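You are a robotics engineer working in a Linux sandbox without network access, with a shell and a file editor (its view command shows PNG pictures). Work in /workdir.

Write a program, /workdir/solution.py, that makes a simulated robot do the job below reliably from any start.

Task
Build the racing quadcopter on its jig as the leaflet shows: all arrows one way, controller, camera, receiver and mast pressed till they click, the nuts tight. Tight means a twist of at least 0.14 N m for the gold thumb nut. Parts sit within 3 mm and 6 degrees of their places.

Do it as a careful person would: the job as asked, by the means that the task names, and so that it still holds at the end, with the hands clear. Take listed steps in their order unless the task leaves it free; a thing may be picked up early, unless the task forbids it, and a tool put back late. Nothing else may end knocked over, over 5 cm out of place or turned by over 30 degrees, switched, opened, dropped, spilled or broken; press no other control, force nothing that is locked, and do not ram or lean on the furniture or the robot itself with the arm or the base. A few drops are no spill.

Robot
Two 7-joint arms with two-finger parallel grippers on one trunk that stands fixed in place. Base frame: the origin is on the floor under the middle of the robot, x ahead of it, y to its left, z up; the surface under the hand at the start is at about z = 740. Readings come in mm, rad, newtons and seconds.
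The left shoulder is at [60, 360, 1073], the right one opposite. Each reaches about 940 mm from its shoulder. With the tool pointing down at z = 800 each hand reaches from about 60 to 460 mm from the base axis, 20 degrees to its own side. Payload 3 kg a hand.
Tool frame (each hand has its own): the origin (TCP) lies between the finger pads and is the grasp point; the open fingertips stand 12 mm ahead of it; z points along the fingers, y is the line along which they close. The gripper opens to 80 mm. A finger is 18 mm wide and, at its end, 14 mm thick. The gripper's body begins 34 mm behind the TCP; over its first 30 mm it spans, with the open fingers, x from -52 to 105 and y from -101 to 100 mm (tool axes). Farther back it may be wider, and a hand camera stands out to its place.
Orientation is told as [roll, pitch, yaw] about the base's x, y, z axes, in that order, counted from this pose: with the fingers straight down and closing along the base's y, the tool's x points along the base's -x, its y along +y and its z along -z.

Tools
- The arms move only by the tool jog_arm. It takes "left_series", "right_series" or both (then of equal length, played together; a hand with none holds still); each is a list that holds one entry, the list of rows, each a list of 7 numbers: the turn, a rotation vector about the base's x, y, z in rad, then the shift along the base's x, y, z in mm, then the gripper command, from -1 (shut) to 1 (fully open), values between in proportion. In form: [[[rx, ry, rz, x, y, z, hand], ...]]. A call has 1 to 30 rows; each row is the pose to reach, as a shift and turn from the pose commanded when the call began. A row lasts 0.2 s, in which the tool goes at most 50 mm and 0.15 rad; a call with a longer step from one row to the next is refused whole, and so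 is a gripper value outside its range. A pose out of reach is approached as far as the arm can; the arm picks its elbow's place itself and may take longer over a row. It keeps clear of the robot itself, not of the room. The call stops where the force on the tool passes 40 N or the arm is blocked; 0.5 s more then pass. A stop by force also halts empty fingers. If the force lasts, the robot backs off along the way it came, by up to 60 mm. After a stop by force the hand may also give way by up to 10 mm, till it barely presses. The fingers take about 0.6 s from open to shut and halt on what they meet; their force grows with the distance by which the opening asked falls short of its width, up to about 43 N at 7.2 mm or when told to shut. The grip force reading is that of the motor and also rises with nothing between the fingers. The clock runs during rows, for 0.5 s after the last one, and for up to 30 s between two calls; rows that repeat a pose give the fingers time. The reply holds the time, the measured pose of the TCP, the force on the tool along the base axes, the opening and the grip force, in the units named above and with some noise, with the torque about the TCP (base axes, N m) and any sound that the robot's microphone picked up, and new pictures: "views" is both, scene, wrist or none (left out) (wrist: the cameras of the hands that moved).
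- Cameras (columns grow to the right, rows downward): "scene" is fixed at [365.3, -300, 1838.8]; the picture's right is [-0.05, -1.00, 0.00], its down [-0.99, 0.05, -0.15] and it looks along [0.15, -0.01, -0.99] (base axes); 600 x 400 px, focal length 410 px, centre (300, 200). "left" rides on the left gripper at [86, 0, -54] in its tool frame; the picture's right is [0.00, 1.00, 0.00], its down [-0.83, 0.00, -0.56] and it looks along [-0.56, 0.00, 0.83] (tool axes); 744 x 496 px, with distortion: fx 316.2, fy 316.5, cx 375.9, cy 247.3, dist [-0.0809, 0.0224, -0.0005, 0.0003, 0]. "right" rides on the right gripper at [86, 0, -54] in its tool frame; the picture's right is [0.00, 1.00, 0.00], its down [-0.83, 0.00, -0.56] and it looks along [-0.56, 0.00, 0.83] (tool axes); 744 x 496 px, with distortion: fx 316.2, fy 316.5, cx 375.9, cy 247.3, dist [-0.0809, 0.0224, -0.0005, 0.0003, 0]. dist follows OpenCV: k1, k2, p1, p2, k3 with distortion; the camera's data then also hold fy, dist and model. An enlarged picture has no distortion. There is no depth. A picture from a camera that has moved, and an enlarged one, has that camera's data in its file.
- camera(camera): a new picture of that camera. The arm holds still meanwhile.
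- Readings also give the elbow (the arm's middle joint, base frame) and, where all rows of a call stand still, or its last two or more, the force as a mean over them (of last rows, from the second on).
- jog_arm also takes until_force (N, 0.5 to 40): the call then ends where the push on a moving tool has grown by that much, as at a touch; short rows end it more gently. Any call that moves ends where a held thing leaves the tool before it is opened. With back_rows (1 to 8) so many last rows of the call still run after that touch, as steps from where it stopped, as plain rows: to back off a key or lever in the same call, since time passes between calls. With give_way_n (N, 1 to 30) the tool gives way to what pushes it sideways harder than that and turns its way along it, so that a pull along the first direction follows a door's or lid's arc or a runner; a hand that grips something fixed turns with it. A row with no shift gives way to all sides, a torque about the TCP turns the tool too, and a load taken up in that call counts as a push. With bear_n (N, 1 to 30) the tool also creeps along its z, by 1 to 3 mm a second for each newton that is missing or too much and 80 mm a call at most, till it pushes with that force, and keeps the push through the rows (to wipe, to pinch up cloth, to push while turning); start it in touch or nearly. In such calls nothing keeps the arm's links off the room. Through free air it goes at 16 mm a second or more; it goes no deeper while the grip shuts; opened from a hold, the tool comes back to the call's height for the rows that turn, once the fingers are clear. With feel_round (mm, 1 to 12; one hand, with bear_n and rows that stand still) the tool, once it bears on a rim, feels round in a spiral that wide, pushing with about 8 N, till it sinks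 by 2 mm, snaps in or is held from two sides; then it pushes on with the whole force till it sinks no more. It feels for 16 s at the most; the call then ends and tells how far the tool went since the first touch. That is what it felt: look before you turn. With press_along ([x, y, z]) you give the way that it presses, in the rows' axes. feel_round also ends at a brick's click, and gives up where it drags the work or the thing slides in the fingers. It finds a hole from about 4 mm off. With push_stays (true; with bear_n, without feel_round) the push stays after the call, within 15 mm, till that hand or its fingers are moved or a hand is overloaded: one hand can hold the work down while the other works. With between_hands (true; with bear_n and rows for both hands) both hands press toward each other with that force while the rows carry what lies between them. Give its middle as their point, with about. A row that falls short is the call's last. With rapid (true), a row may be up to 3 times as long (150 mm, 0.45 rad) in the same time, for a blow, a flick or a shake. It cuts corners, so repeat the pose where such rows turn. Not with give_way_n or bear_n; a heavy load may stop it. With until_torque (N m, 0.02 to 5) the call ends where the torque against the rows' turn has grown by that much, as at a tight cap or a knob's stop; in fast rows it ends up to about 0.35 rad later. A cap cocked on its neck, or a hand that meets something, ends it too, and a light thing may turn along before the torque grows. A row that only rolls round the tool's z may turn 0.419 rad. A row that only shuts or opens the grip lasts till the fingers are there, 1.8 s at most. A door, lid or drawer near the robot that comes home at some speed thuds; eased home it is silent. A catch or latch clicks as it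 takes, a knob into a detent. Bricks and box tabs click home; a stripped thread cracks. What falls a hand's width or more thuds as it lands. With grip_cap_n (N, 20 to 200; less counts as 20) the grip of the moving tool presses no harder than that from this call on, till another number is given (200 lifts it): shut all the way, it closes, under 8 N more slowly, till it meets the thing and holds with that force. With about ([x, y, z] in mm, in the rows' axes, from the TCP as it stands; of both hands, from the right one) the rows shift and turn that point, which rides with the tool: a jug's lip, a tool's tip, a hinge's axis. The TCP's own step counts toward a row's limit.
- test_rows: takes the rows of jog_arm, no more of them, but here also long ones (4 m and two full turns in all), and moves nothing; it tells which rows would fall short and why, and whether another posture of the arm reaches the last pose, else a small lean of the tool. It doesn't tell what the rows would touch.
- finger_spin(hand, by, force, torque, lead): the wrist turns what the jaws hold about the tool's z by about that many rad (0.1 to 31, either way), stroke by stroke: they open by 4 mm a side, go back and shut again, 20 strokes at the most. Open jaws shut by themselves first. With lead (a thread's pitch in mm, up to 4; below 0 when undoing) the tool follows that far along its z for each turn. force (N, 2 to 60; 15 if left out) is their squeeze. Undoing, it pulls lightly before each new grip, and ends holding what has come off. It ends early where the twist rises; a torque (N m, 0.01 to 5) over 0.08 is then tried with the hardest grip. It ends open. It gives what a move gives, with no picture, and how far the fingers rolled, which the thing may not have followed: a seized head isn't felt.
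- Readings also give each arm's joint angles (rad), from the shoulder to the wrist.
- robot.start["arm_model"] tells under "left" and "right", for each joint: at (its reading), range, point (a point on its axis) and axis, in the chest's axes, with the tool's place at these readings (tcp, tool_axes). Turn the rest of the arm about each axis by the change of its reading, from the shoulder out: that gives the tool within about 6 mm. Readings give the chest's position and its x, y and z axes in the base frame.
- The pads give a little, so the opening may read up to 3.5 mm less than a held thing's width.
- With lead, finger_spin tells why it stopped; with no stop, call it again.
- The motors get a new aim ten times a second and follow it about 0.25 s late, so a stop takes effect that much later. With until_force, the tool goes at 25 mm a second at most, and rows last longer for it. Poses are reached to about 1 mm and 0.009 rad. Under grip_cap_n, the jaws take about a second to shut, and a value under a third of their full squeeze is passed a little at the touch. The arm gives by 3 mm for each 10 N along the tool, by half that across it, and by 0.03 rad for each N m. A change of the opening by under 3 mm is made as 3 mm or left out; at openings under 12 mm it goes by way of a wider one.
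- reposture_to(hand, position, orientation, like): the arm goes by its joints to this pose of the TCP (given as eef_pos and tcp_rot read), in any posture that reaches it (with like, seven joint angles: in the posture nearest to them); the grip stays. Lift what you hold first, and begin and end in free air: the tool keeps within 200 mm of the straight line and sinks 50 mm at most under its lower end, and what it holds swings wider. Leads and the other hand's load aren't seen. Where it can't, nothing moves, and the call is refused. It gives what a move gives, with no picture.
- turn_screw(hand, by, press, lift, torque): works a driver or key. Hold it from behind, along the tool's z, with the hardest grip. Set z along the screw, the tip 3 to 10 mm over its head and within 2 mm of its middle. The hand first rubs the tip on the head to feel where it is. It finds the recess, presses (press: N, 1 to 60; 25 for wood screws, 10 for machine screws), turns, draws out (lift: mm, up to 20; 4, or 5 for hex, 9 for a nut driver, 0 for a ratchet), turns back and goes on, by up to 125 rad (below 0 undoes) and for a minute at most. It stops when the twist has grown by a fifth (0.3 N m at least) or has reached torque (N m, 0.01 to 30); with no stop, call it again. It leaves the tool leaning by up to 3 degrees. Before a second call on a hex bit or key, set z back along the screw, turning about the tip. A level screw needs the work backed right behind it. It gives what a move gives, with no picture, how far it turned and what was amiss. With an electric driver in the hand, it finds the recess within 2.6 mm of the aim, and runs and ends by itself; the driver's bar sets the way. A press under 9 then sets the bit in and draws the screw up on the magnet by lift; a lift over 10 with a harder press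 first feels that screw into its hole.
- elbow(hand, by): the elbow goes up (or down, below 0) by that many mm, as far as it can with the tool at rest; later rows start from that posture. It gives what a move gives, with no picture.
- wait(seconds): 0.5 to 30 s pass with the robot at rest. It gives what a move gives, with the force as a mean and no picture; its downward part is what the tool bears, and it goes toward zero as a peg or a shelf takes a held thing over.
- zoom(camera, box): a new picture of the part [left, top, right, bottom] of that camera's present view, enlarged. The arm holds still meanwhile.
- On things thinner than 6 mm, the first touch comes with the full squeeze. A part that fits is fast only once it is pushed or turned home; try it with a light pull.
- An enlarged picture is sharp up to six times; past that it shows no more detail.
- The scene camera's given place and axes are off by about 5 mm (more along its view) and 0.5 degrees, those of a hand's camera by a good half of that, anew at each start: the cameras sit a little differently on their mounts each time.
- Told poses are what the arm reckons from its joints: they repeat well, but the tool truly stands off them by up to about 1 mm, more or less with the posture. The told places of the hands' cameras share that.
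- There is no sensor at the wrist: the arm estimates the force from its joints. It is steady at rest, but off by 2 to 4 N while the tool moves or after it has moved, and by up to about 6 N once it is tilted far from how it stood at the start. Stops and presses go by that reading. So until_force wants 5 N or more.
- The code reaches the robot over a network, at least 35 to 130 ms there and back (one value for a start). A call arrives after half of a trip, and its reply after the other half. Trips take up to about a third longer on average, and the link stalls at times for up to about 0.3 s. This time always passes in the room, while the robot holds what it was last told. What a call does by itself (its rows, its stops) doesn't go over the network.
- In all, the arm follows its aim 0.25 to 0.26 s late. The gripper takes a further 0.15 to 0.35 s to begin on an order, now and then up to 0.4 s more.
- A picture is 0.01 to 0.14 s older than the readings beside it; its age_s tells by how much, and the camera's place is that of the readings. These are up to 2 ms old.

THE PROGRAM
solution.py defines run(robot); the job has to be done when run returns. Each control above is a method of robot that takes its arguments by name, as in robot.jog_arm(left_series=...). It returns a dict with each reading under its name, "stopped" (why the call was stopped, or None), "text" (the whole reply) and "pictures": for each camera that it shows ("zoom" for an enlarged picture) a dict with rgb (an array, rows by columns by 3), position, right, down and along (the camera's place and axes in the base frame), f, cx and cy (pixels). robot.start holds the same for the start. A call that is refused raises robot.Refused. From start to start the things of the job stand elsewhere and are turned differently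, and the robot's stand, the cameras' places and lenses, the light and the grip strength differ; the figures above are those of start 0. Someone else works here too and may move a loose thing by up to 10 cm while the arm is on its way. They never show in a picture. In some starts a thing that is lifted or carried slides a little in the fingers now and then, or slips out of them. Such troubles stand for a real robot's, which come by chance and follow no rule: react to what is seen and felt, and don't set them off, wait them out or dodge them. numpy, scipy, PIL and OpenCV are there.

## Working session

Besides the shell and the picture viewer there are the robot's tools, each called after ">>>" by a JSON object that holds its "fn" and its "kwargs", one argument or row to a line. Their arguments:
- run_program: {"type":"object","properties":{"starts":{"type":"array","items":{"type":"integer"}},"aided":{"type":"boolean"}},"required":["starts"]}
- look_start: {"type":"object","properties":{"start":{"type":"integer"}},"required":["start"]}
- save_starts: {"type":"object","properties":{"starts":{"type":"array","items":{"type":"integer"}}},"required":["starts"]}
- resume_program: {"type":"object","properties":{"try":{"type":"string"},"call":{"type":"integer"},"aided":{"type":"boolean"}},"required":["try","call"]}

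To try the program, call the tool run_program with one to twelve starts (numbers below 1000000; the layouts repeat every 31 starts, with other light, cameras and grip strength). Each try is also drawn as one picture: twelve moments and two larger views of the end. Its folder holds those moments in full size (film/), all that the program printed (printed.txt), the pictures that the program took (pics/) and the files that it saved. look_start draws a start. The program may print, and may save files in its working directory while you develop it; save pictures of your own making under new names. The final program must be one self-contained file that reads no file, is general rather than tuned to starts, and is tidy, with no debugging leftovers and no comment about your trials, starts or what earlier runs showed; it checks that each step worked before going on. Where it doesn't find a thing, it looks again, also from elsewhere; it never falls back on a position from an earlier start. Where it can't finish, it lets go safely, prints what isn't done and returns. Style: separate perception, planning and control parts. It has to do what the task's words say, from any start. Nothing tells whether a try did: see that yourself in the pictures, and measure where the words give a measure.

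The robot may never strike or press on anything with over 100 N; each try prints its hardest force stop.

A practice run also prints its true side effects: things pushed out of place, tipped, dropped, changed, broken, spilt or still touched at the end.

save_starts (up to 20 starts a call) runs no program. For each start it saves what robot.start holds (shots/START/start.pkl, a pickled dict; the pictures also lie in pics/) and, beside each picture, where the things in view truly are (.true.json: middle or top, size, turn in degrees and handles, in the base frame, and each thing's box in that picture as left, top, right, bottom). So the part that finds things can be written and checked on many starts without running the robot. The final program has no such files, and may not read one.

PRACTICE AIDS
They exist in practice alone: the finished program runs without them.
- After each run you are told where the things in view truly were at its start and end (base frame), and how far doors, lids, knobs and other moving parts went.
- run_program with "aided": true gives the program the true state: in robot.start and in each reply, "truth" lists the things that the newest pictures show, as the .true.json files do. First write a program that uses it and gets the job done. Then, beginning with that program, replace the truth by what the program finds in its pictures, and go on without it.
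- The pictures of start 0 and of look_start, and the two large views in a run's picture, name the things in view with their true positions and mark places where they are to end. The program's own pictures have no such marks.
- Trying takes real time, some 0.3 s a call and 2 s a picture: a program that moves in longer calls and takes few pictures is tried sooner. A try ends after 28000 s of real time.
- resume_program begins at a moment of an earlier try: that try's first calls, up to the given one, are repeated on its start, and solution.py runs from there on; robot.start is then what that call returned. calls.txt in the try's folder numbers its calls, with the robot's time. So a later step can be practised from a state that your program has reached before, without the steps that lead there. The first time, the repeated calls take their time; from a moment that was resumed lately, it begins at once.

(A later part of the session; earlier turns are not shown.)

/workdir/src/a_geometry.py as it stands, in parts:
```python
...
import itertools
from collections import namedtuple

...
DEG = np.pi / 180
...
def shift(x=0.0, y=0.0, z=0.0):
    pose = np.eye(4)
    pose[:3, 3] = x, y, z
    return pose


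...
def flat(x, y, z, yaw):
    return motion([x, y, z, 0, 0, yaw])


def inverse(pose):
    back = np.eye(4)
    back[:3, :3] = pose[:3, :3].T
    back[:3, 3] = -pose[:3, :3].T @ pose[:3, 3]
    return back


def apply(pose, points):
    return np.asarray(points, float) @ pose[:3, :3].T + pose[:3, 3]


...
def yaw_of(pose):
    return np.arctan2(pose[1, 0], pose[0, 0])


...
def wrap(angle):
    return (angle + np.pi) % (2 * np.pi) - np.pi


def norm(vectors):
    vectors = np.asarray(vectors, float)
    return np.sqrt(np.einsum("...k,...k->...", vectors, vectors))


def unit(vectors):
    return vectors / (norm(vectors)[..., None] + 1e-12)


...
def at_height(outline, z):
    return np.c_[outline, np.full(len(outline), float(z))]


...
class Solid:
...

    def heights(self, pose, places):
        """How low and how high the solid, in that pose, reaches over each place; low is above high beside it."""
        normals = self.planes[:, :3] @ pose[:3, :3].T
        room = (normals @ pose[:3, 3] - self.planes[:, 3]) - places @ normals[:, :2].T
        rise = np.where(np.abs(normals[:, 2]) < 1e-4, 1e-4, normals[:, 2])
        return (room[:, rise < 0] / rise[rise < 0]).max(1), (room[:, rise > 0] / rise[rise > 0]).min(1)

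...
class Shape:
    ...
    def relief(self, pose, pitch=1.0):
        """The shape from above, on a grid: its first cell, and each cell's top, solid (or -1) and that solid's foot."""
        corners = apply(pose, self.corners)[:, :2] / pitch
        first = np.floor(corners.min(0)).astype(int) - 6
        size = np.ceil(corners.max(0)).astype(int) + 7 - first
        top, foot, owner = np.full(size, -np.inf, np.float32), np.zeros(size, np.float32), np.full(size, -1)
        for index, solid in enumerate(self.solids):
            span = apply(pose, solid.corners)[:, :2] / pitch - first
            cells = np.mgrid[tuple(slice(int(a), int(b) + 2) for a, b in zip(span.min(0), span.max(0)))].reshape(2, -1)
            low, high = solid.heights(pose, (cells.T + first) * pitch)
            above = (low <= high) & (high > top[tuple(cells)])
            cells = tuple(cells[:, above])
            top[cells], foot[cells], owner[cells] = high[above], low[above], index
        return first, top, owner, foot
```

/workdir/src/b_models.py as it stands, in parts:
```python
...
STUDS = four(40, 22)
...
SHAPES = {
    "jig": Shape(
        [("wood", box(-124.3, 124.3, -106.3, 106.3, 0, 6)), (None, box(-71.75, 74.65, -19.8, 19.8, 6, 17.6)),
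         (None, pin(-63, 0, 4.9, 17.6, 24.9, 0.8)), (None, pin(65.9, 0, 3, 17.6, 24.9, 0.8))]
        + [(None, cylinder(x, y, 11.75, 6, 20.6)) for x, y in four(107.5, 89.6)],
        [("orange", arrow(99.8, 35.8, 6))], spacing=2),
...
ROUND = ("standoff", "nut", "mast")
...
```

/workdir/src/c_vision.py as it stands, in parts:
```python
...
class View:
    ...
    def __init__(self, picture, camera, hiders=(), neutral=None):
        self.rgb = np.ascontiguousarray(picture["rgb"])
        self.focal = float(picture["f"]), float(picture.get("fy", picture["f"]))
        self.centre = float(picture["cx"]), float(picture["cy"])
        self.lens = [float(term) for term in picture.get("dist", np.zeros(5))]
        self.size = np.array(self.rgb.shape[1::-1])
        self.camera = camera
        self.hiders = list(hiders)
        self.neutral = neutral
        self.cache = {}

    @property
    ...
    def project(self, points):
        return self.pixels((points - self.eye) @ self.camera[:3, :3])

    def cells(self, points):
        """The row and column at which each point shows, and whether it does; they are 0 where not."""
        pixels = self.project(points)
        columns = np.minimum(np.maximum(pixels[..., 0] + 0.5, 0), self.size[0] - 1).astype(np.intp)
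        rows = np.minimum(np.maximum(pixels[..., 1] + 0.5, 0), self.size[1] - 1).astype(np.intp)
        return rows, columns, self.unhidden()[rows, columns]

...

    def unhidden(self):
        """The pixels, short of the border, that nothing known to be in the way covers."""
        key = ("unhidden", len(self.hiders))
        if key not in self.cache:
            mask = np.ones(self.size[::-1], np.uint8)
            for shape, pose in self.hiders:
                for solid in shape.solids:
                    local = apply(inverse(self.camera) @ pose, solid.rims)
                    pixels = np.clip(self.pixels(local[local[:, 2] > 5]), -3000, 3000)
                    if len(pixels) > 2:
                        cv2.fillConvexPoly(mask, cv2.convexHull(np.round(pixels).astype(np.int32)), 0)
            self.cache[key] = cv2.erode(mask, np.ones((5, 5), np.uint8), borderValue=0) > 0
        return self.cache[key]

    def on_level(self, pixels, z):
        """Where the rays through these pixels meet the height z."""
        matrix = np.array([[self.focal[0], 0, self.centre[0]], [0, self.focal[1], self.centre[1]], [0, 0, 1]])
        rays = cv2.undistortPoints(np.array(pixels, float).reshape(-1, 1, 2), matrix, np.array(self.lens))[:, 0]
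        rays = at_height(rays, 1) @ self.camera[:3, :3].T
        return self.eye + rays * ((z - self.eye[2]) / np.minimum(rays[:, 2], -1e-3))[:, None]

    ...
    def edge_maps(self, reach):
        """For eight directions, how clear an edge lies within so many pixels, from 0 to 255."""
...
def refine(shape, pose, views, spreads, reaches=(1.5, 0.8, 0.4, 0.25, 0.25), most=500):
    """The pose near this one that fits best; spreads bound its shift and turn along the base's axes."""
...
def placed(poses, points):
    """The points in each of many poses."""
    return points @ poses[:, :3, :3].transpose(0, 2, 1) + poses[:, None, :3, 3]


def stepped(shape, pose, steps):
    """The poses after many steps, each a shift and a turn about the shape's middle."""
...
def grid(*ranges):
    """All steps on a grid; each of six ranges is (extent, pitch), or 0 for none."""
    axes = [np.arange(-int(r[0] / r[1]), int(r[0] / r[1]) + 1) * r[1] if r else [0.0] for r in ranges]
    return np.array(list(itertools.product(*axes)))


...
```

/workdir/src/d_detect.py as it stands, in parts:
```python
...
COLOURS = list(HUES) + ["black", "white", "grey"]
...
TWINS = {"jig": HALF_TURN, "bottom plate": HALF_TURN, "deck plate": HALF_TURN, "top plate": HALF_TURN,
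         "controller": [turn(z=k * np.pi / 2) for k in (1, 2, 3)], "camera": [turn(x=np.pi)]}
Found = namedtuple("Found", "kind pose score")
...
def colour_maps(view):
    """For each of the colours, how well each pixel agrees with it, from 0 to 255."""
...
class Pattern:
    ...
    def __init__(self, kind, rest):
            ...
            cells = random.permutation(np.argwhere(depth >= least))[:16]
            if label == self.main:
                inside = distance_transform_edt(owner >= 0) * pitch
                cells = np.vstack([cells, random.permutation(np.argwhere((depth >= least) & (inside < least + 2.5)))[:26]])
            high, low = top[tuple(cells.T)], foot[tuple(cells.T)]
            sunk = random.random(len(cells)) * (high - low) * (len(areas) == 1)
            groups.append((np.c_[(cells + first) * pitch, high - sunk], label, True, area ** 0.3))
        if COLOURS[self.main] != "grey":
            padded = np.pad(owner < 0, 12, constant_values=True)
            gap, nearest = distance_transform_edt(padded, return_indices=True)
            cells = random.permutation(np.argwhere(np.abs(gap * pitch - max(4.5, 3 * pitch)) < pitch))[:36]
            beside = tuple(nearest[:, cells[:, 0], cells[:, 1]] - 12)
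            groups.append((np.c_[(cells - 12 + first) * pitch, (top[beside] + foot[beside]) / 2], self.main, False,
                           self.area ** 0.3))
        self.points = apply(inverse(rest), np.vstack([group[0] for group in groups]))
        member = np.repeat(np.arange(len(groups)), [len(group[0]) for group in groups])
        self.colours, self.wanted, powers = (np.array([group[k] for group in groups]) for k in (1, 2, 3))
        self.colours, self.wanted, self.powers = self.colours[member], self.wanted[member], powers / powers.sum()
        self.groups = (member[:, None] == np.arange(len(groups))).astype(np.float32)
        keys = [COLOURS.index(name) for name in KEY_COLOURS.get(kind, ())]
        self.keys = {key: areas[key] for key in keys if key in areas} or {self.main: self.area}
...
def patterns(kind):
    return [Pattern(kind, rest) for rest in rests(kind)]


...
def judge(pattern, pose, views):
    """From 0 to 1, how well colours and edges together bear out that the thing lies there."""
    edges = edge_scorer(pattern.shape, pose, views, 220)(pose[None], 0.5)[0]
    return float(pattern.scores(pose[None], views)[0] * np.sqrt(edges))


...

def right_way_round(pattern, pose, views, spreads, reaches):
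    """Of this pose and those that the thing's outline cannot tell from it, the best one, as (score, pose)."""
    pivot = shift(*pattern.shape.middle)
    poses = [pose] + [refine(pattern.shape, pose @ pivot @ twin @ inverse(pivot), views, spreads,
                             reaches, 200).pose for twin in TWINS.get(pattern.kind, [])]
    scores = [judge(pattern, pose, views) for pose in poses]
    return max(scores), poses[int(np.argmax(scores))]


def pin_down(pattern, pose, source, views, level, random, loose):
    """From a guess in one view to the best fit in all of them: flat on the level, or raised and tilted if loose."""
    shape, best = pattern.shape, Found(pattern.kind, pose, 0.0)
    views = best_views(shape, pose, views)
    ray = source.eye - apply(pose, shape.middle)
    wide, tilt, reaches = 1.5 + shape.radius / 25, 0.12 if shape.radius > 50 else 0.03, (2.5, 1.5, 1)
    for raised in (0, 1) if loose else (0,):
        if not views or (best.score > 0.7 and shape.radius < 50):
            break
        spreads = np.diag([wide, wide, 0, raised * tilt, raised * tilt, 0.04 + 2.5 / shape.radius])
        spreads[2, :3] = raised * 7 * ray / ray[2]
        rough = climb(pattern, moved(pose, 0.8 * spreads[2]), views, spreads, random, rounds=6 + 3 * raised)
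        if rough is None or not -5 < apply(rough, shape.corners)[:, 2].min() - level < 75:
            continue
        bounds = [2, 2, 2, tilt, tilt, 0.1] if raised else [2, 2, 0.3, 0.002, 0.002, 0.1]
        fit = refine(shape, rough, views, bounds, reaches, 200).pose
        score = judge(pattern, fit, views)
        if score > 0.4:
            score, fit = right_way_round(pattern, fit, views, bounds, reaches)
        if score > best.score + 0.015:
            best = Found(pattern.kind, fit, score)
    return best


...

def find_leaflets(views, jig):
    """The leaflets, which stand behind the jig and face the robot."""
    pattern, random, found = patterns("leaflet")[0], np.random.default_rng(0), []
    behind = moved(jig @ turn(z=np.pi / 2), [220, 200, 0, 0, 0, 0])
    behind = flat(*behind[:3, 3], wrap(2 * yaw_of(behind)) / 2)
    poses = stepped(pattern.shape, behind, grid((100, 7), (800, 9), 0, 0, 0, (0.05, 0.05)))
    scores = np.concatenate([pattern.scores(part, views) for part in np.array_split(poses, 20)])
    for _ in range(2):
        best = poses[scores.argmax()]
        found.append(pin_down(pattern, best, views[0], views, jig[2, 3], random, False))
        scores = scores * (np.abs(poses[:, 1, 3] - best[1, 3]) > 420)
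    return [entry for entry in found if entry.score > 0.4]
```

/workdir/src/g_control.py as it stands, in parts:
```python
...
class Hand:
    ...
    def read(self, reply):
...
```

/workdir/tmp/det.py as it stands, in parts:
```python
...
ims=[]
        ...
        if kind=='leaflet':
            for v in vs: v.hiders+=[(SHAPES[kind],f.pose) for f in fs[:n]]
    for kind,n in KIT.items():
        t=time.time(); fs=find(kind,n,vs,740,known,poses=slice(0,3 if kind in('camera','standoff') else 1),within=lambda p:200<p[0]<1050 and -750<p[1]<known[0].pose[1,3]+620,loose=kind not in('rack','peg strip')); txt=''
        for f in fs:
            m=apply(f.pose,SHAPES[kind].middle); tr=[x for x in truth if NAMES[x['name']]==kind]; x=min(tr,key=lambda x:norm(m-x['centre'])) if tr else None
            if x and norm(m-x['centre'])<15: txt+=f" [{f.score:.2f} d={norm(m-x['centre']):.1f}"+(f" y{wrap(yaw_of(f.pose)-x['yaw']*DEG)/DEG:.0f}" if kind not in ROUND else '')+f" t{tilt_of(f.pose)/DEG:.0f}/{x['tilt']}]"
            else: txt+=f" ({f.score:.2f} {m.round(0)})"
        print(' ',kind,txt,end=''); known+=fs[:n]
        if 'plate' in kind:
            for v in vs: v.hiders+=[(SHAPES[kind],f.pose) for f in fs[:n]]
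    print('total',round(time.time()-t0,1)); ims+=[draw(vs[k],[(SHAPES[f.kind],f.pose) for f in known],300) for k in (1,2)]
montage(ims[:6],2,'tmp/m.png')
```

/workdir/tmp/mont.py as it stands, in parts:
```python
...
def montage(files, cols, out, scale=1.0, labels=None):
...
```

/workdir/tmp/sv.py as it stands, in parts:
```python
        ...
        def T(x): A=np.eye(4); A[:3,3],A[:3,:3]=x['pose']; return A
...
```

View /workdir/tmp/m.png

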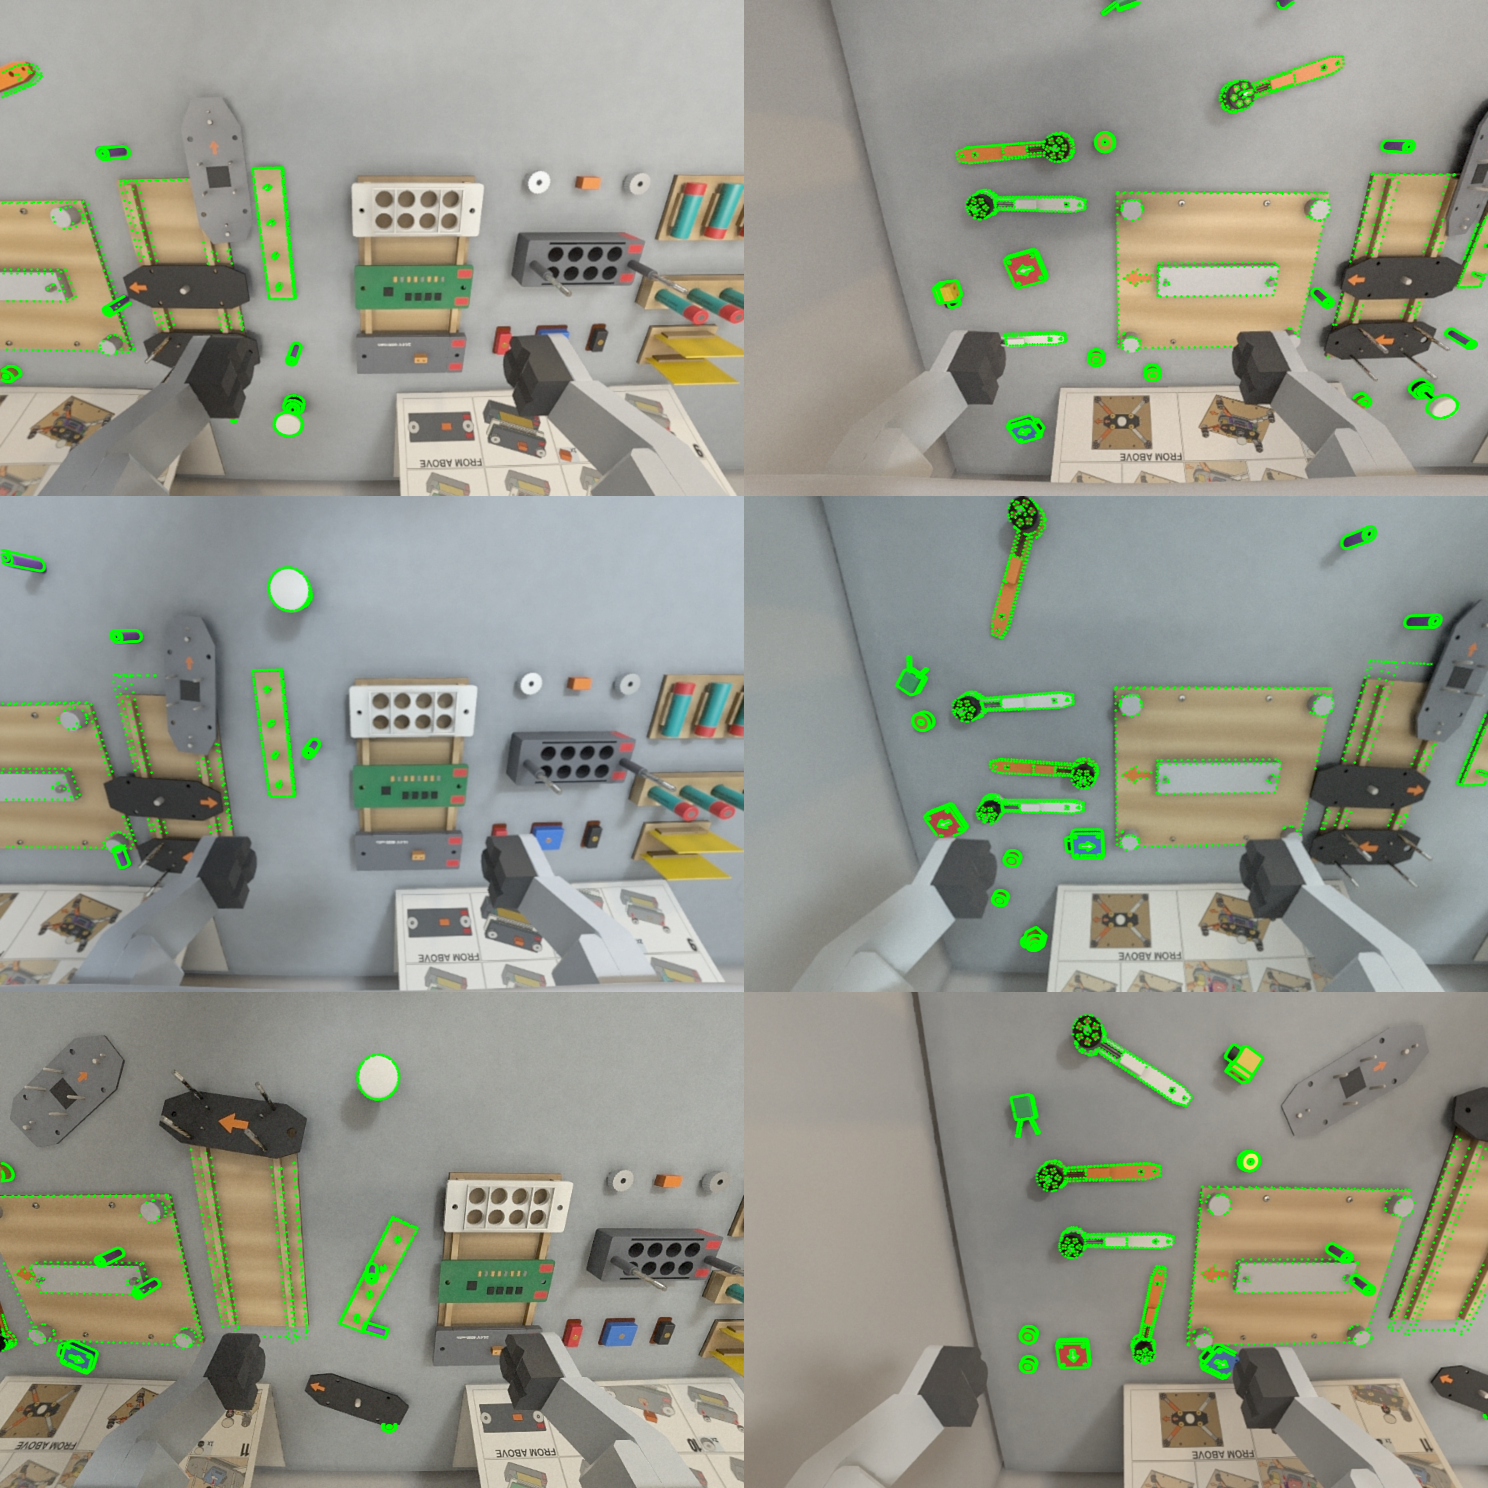

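```bash
cd /workdir
git init -q 2>/dev/null; printf 'runs\nshots\npics\ntmp/*.png\n__pycache__\nstart0\n' > .gitignore
mv src/g_control.py src/h_control.py
cat >> src/b_models.py <<'E'


# A seat: where a part belongs in the jig's frame, how far above that its holes meet the pins, and how it is made fast.
Seat = namedtuple("Seat", "kind pose entry fastening", defaults=[None])
ARM_SEATS = [Seat("orange arm" if x > 0 else "white arm", flat(x, y, 21, np.arctan2(np.sign(y), np.sign(x))), 49.4)
             for x, y in STUDS]
SEATS = ([Seat("bottom plate", shift(z=18), 7)] + ARM_SEATS
         + [Seat("deck plate", shift(z=26), 44.4), Seat("power board", shift(z=29), 19.4),
            Seat("controller", shift(z=38), 10.4, "click"), Seat("receiver", shift(-59, 0, 29), 5, "click"),
            Seat("camera", shift(61, 0, 29), 5, "click")]
         + [Seat("standoff", shift(x, y, 29), 41.4) for x, y in STUDS] + [Seat("top plate", shift(z=59), 11.4)]
         + [Seat("nut", shift(x, y, 62), 8.4, "thread") for x, y in STUDS] + [Seat("mast", shift(z=62), 9.2, "click")])
KIT = Counter(seat.kind for seat in SEATS)

# A pinch: a point between two faces, the line across them (None if the part is round there), their distance,
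# how far past the point the fingertips should and must reach, and a cost. Those under 1 are firm enough for fitting.
Pinch = namedtuple("Pinch", "point axis width sink least cost")
ALONG, ACROSS = (1, 0, 0), (0, 1, 0)


def edge_pinches(*places):
    return [Pinch((x, 0, 1.5), ACROSS, 58, 4, 0.8, abs(x) / 40) for x in places]


ARM_PINCHES = [Pinch((x, 0, 2.5), ACROSS, width, 4, 1, cost) for x, width, cost in
               ((46, 15.4, 0), (30, 15.8, 0.5), (62, 14.9, 0.6))] + [Pinch((96, 0, 17), None, 27.8, 5, 2, 2)]
BOARD_PINCHES = [Pinch((0, 0, 5), ACROSS, 41, 4, 1, 0), Pinch((0, 0, 5), (0, 0, 1), 10, 5, 1, 2)] + [
    Pinch((0, 0, 5), (1, y, 0), 54.7, 4, 1, 3) for y in (1, -1)]
PINCHES = {
    "bottom plate": edge_pinches(0, 9, -9) + [Pinch((x, 0, 42), ACROSS, 49, 6, 2, 2) for x in (40, -40)]
    + [Pinch((x, y, 40), None, 5, 6, 3, 4) for x, y in STUDS],
    "deck plate": edge_pinches(0, 10, -10, 25, -25) + [Pinch((0, 0, 14), (1, y, 0), 46.1, 5, 2, 3) for y in (1, -1)]
    + [Pinch((0, y, 14), ALONG, 33.5, 5, 2, 2.5) for y in (15.25, -15.25)]
    + [Pinch((x, 0, 14), ACROSS, 33.5, 5, 2, 2.5) for x in (15.25, -15.25)],
    "top plate": edge_pinches(0, 12, -12, 25, -25, 38, -38) + [Pinch((0, 0, 8), None, 8, 4, 2, 2.5)],
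    "orange arm": ARM_PINCHES, "white arm": ARM_PINCHES,
    "power board": BOARD_PINCHES + [Pinch((-4.4, 0, 4.5), ALONG, 49.9, 4, 2, 1.5)],
    "controller": BOARD_PINCHES + [Pinch((0, 0, 5), ALONG, 41, 4, 1, 0.2)],
    "receiver": [Pinch((0, 0, 9), ACROSS, 18.8, 5, 2, 0), Pinch((0, 0, 8), (0, 0, 1), 16, 5, 2, 1)],
    "camera": [Pinch((0, 0, 14.5), ACROSS, 19, 5, 2, 0), Pinch((4.5, 0, 14.5), ALONG, 31, 8, 3, 1),
               Pinch((0, 0, 12), (0, 0, 1), 24, 6, 2, 1)],
    "standoff": [Pinch((0, 0, 24), None, 12, 5, 2.5, 0), Pinch((0, 0, 15), (0, 0, 1), 30, 5, 2.5, 1)],
    "nut": [Pinch((0, 0, 7), None, 20.2, 4.5, 2, 0), Pinch((0, 0, 6), (0, 0, 1), 12, 5, 2.5, 1)],
    "mast": [Pinch((0, 0, 38.5), None, 38, 6, 2.5, 0), Pinch((0, 0, 5), None, 28, 5, 2.5, 1.5),
             Pinch((0, 0, 22), (0, 0, 1), 44, 5, 2.5, 2)],
}
E
python3 - <<'E'
s=open('/workdir/src/a_geometry.py').read()
s=s.replace("from collections import namedtuple","from collections import Counter, namedtuple")
s=s.replace('''    def heights(self, pose, places):''','''    def skin(self, spacing):
        """Points all over the solid's surface, about that far apart."""
        points = [self.corners]
        for a, b, c in self.corners[self.hull.simplices]:
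            count = int(max(norm(a - b), norm(b - c), norm(c - a)) / spacing * 2) + 1
            u, v = np.array([(i, j) for i in range(count + 1) for j in range(count + 1 - i)]).T[..., None] / count
            points.append(a + u * (b - a) + v * (c - a))
        points = np.vstack(points)
        return points[np.unique(np.round(points / spacing), axis=0, return_index=True)[1]]

    def heights(self, pose, places):''')
s=s.replace("first = np.floor(corners.min(0)).astype(int) - 6","first = np.floor(corners.min(0)).astype(int) - 1").replace("astype(int) + 7 - first","astype(int) + 2 - first")
open('/workdir/src/a_geometry.py','w').write(s)

s=open('/workdir/src/d_detect.py').read()
a=s.index('def right_way_round'); b=s.index('def pin_down')
s=s[:a]+'''def arrow_match(shape, pose, views):
    """How well the pictures agree with the thing's arrow near where this pose puts it, from 0 to 1."""
    mark = shape.marks[0][1]
    middle, length = (mark.min(0) + mark.max(0)) / 2, np.ptp(mark[:, 0])
    points = middle + grid((0.7 * length, length / 12), (0.5 * length, length / 12), 0, 0, 0, 0)[:, :3]
    inside = np.array([cv2.pointPolygonTest(mark[:, :2].astype(np.float32), point[:2], False) > 0 for point in points])
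    points = apply(pose, points + grid((4, 1), (1, 1), 0, 0, 0, 0)[:, None, :3])
    expected, total = unit(inside - inside.mean()), np.zeros(len(points))
    for view in views:
        rows, columns, shown = view.cells(points)
        tones = view.tones(0.8)[rows, columns]
        tones = tones - tones.mean(1, keepdims=True)
        total += shown.all(1) * norm(expected @ tones) / (norm(tones.reshape(len(tones), -1)) + 0.2)
    return total.max() / len(views)


def right_way_round(pattern, pose, views, spreads, reaches):
    """Of this pose and those that the thing's outline can hardly tell from it, the right one."""
    shape = pattern.shape
    twins = [pose @ shift(*shape.middle) @ twin @ shift(*-shape.middle) for twin in TWINS.get(pattern.kind, [])]
    if twins and shape.marks and shape.marks[0][0] and pose[2, 2] > 0.5:
        best = int(np.argmax([arrow_match(shape, candidate, views) for candidate in [pose] + twins]))
        return refine(shape, twins[best - 1], views, spreads, (3,) + reaches, 200).pose if best else pose
    twins = [refine(shape, twin, views, spreads, reaches, 200).pose for twin in twins if abs(twin[2, 2]) < 0.5]
    return max([pose] + twins, key=lambda candidate: judge(pattern, candidate, views)) if twins else pose


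'''+s[b:]
s=s.replace('''        score = judge(pattern, fit, views)
        if score > 0.4:
            score, fit = right_way_round(pattern, fit, views, bounds, reaches)
''','''        fit = right_way_round(pattern, fit, views, bounds, reaches)
        score = judge(pattern, fit, views)
''')
s=s.replace('''            padded = np.pad(owner < 0, 12, constant_values=True)''','''            padded = np.pad(owner < 0, 16, constant_values=True)''').replace("cells[:, 1]] - 12)","cells[:, 1]] - 16)").replace("(cells - 12 + first)","(cells - 16 + first)")
a=s.index('def find_leaflets')
s=s[:a]+'''def slid_home(entry, views, way, extent):
    """A long thing that shows only in part, slid along that way of its own until its ends fit too."""
    pattern = patterns(entry.kind)[0]
    steps = np.outer(np.arange(-extent, extent, 1.5), np.r_[entry.pose[:3, :3] @ way, 0, 0, 0])
    poses = stepped(pattern.shape, entry.pose, steps)
    corners = pattern.shape.solids[0].corners
    side = corners[corners @ way == (corners @ way).max()]
    spots = np.random.default_rng(0).dirichlet(np.ones(len(side)), 40) @ side * [1, 1, 0.4]
    spots = np.vstack([spots, spots - 2 * np.outer(spots @ way, way)])
    outward, scores = np.sign(spots @ way)[:, None] * way * 3.5, np.zeros(len(poses))
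    for view in views:
        (rows, columns, shown), (far_rows, far_columns, far_shown) = (
            view.cells(placed(poses, spots + sign * outward)) for sign in (-1, 1))
        colour = colour_maps(view)[pattern.main]
        scores += (shown * far_shown * (colour[rows, columns] / 255 - colour[far_rows, far_columns] / 255)).sum(1)
    scores = np.maximum(scores, 1) * pattern.scores(poses, views) ** 2
    pose = refine(pattern.shape, poses[scores.argmax()], views, [2, 2, 0.3, 0.002, 0.002, 0.02], (3, 2, 1.5), 300).pose
    return Found(entry.kind, pose, judge(pattern, pose, views))


def find_leaflets(views, jig):
    """The leaflets, which stand behind the jig and face the robot."""
    pattern, random, found = patterns("leaflet")[0], np.random.default_rng(0), []
    behind = flat(*jig[:3, 3] + [220, 200, 0], wrap(2 * yaw_of(jig) + np.pi) / 2)
    poses = stepped(pattern.shape, behind, grid((100, 7), (800, 9), 0, 0, 0, (0.05, 0.05)))
    scores = np.concatenate([pattern.scores(part, views) for part in np.array_split(poses, 20)])
    for _ in range(2):
        best = pin_down(pattern, poses[scores.argmax()], views[0], views, jig[2, 3], random, False)
        found.append(slid_home(best, views, np.array(ACROSS), 260))
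        scores = scores * (np.abs(poses[:, 1, 3] - found[-1].pose[1, 3]) > 420)
    return [entry for entry in found if entry.score > 0.4]


def find_table_edge(views, jig, heading):
    """The long straight edge of the table that lies that way from the jig: (outward direction, distance, score)."""
    best = (None, None, 0.0)
    for angle in heading + np.arange(-0.08, 0.081, 0.008):
        out, along = np.array([np.cos(angle), np.sin(angle), 0]), np.array([-np.sin(angle), np.cos(angle), 0])
        offsets = np.arange(200, 720, 2.0)
        points = jig[:3, 3] + offsets[:, None, None] * out + np.arange(-500, 500, 20.0)[:, None] * along
        total, count = np.zeros((2, len(offsets)))
        for view in views:
            rows, columns, shown = view.cells(points)
            way = np.gradient(view.project(points[::16]), axis=1).repeat(16, 0)[:len(offsets)]
            direction = np.round(np.arctan2(-way[..., 0], way[..., 1]) * 8 / np.pi).astype(int) % 8
            total += (view.edge_maps(1)[direction, rows, columns] * shown).sum(1) / 255
            count += shown.sum(1)
        scores = total / (count + 12)
        if scores.max() > best[2]:
            best = out, offsets[scores.argmax()] + out @ jig[:3, 3], scores.max()
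    return best


def foreign_pixels(view, things):
    """Where the picture shows neither bare table nor one of the things."""
    edgy = cv2.dilate(view.edge_maps(1).max(0), np.ones((3, 3), np.uint8)) > 150
    odd = cv2.morphologyEx(((colour_maps(view)[COLOURS.index("grey")] < 128) | edgy).astype(np.uint8),
                           cv2.MORPH_CLOSE, np.ones((7, 7), np.uint8))
    known = cv2.dilate(view.covered([(thing.shape, thing.pose) for thing in things]), np.ones((17, 17), np.uint8))
    return (odd > 0) & (known == 0)


def clutter_heights(views, things, places, level):
    """How high above the table something unknown may reach over each place; not a number where no view shows it."""
    foreign = [foreign_pixels(view, things) for view in views]
    heights, standing = np.zeros(len(places)), np.ones(len(places), bool)
    for low, high in itertools.pairwise((0, 10, 20, 35, 50, 70, 100)):
        seen, free = np.zeros((2, len(places)), bool)
        for view, pixels in zip(views, foreign):
            rows, columns, shown = view.cells(at_height(places, level + low))
            seen |= shown
            free |= shown & ~pixels[rows, columns]
        heights[~seen & (low == 0)] = np.nan
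        standing &= seen & ~free
        heights[standing] = high
    return heights
'''
open('/workdir/src/d_detect.py','w').write(s)

s=open('/workdir/src/c_vision.py').read()
a=s.index('    def unhidden'); b=s.index('    def on_level')
s=s[:a]+'''    def covered(self, bodies):
        """The pixels that these (shape, pose) pairs cover, as ones."""
        mask = np.zeros(self.size[::-1], np.uint8)
        for shape, pose in bodies:
            for solid in shape.solids:
                local = apply(inverse(self.camera) @ pose, solid.rims)
                pixels = np.clip(self.pixels(local[local[:, 2] > 5]), -3000, 3000)
                if len(pixels) > 2:
                    cv2.fillConvexPoly(mask, cv2.convexHull(np.round(pixels).astype(np.int32)), 1)
        return mask

    def unhidden(self):
        """The pixels, short of the border, that nothing known to be in the way covers."""
        if self.cache.get("hiders") is not self.hiders:
            mask = cv2.dilate(self.covered(self.hiders), np.ones((5, 5), np.uint8), borderValue=1)
            self.cache.update(hiders=self.hiders, unhidden=mask == 0)
        return self.cache["unhidden"]

    def behind(self, bodies):
        """The same view with more things in the way."""
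        other = copy.copy(self)
        other.hiders, other.masks = self.hiders + list(bodies), None
        return other

'''+s[b:]
s=s.replace('''        if self.cache.get("hiders") is not self.hiders:
            mask = cv2.dilate(self.covered(self.hiders), np.ones((5, 5), np.uint8), borderValue=1)
            self.cache.update(hiders=self.hiders, unhidden=mask == 0)
        return self.cache["unhidden"]
''','''        if self.mask is None:
            self.mask = cv2.dilate(self.covered(self.hiders), np.ones((5, 5), np.uint8), borderValue=1) == 0
        return self.mask
''').replace("other.hiders, other.masks =","other.hiders, other.mask =").replace("        self.cache = {}\n","        self.mask, self.cache = None, {}\n")
open('/workdir/src/c_vision.py','w').write(s)
s=open('/workdir/src/a_geometry.py').read(); open('/workdir/src/a_geometry.py','w').write('import copy\n'+s)
s=open('tmp/det.py').read()
s=s.replace("for v in vs: v.hiders+=[(SHAPES[kind],f.pose) for f in fs[:n]]","vs=[v.behind([(SHAPES[kind],f.pose) for f in fs[:n]]) for v in vs]")
s=s.replace("    for kind,n in KIT.items():","    print(find_table_edge(vs,known[0].pose,-np.pi/2),find_table_edge(vs,known[0].pose,0))\n    for kind,n in KIT.items():")
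s=s.replace("; txt=''\n","; txt=''\n        if kind=='rack': fs=[slid_home(f,vs,np.array(ALONG),80) for f in fs]\n")
s=s.replace("""            if x and norm(m-x['centre'])<15: txt+=""","""            if x and norm(m-x['centre'])<4 and f.score>.6 and (kind in ROUND or abs(wrap(yaw_of(f.pose)-x['yaw']*DEG))<.1) or kind=='nut' and f.score>.6: continue
            if x and norm(m-x['centre'])<15: txt+=""").replace("print(' ',kind,txt,end='')","print(' ',kind,txt,end='') if txt or len(fs)<n else 0")
s=s.replace("    print('total'","""    from types import SimpleNamespace as NS
    pl=np.mgrid[1100:150:-4,750:-850:-4].reshape(2,-1).T; h=clutter_heights(vs,[NS(shape=SHAPES[f.kind],pose=f.pose) for f in known],pl,740).reshape(238,-1); cl.append(np.where(np.isnan(h)[...,None],[90,0,0],(h[...,None]>0)*(55+2*h[...,None])).astype('u1'))
    print('total'""").replace("ims=[]","ims=[];cl=[]").replace("montage(ims[:6],2,'tmp/m.png')","montage(cl,4,'tmp/m.png')")
open('tmp/det.py','w').write(s)
E
python3 tmp/det.py 33 40 41 42 47 49 51 61
```

```text
== 33
jig [([651.0, -220.0, 740.0], -90, 0.84)] 0.7
leaflet [([831.0, -223.0, 740.0], 0, 0.58)] 0.7
(array([ 0., -1.,  0.]), np.float64(633.9122014661532), np.float64(0.638246309759859)) (array([1.  , 0.01, 0.  ]), np.float64(1033.5789174346469), np.float64(0.49873949579831933))
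  rack  (0.67 [651.  14. 748.])  peg strip  (0.85 [589. 131. 749.])total 12.7
== 40
jig [([649.0, -220.0, 740.0], -90, 0.82)] 0.6
leaflet [([829.0, 490.0, 740.0], 0, 0.7), ([830.0, -229.0, 740.0], -1, 0.53)] 0.7
(array([ 0.01, -1.  ,  0.  ]), np.float64(639.6228838788924), np.float64(0.5168003565062389)) (array([1.  , 0.06, 0.  ]), np.float64(1045.5848136952259), np.float64(0.4095588235294118))
  rack  (0.66 [664.  -2. 747.])  peg strip  (0.85 [589. 131. 747.])  camera  [0.59 d=2.0 y-2 t90/90]  nut  (0.00 [612. 353. 746.])total 11.1
== 41
jig [([650.0, -122.0, 740.0], -90, 0.79)] 0.9
leaflet [([828.0, 597.0, 740.0], 0, 0.47), ([830.0, -122.0, 740.0], 0, 0.64)] 0.4
(array([ 0., -1.,  0.]), np.float64(535.8118110994701), np.float64(0.6196772514315461)) (array([ 1., -0.,  0.]), np.float64(1030.0758008174055), np.float64(0.5019176901529844))
  bottom plate  [0.62 d=8.1 y-0 t22/23]  top plate  [0.74 d=6.3 y-1 t0/7]  rack  (0.61 [593.  97. 746.])  peg strip  (0.78 [651. 248. 747.])total 10.0
== 42
jig [([650.0, -221.0, 740.0], -90, 0.83)] 0.8
leaflet [([829.0, 489.0, 740.0], 0, 0.66), ([804.0, -228.0, 740.0], -1, 0.45)] 0.6
(array([ 0., -1.,  0.]), np.float64(634.9065204891277), np.float64(0.6543944636678201)) (array([1.  , 0.01, 0.  ]), np.float64(1034.2181662202602), np.float64(0.38622151563328033))
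  rack  (0.63 [648.  26. 747.])  peg strip  (0.85 [585. 141. 748.])  power board  [0.38 d=1.6 y16 t0/0]  controller  [0.59 d=2.3 y1 t2/0]total 10.6
== 47
jig [([650.0, -120.0, 740.0], -90, 0.8)] 0.5
leaflet [([829.0, 595.0, 740.0], -1, 0.47), ([830.0, -121.0, 740.0], 0, 0.63)] 0.6
(array([ 0., -1.,  0.]), np.float64(534.2541976316611), np.float64(0.643065953654189)) (array([ 1., -0.,  0.]), np.float64(1029.9414509547898), np.float64(0.5112854030501089))
  rack  (0.36 [597. 387. 747.])  peg strip  (0.83 [590. 232. 748.])  standoff  [0.58 d=0.8 t1/0]total 11.0
== 49
jig [([650.0, -171.0, 740.0], -90, 0.83)] 1.1
leaflet [([831.0, 538.0, 740.0], 0, 0.7), ([829.0, -172.0, 740.0], 0, 0.61)] 0.4
(array([ 0., -1.,  0.]), np.float64(585.3600068831423), np.float64(0.6490402476780186)) (array([ 1., -0.,  0.]), np.float64(1033.6833520136306), np.float64(0.48425430778371953))
  bottom plate  [0.78 d=5.3 y0 t0/7]  rack  (0.49 [652.  54. 747.])  peg strip  (0.86 [590. 180. 748.])total 10.5
== 51
jig [([651.0, -320.0, 740.0], -90, 0.81)] 0.6
leaflet [([828.0, 386.0, 740.0], 0, 0.55), ([817.0, -376.0, 740.0], -2, 0.64)] 0.6
(array([-0.01, -1.  ,  0.  ]), np.float64(726.9893816458211), np.float64(0.5316993464052289)) (array([ 1.  , -0.01,  0.  ]), np.float64(1033.0470664779168), np.float64(0.510014005602241))
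  rack  (0.59 [651. -86. 747.])  peg strip  (0.85 [589.  31. 748.])total 12.1
== 61
jig [([648.0, -120.0, 740.0], -90, 0.8)] 0.6
leaflet [([827.0, 595.0, 740.0], 0, 0.66), ([822.0, -99.0, 740.0], 0, 0.63)] 0.6
(array([ 0.01, -1.  ,  0.  ]), np.float64(546.9279626864999), np.float64(0.5881979458450046)) (array([ 1., -0.,  0.]), np.float64(1029.6073197802125), np.float64(0.4771786492374728))
  bottom plate  [0.68 d=5.9 y0 t23/23]  rack  (0.68 [655.  96. 748.])  peg strip  (0.81 [593. 219. 749.])  mast  [0.67 d=4.3 t0/0]  standoff  [0.71 d=5.6 t0/0]total 11.0
```

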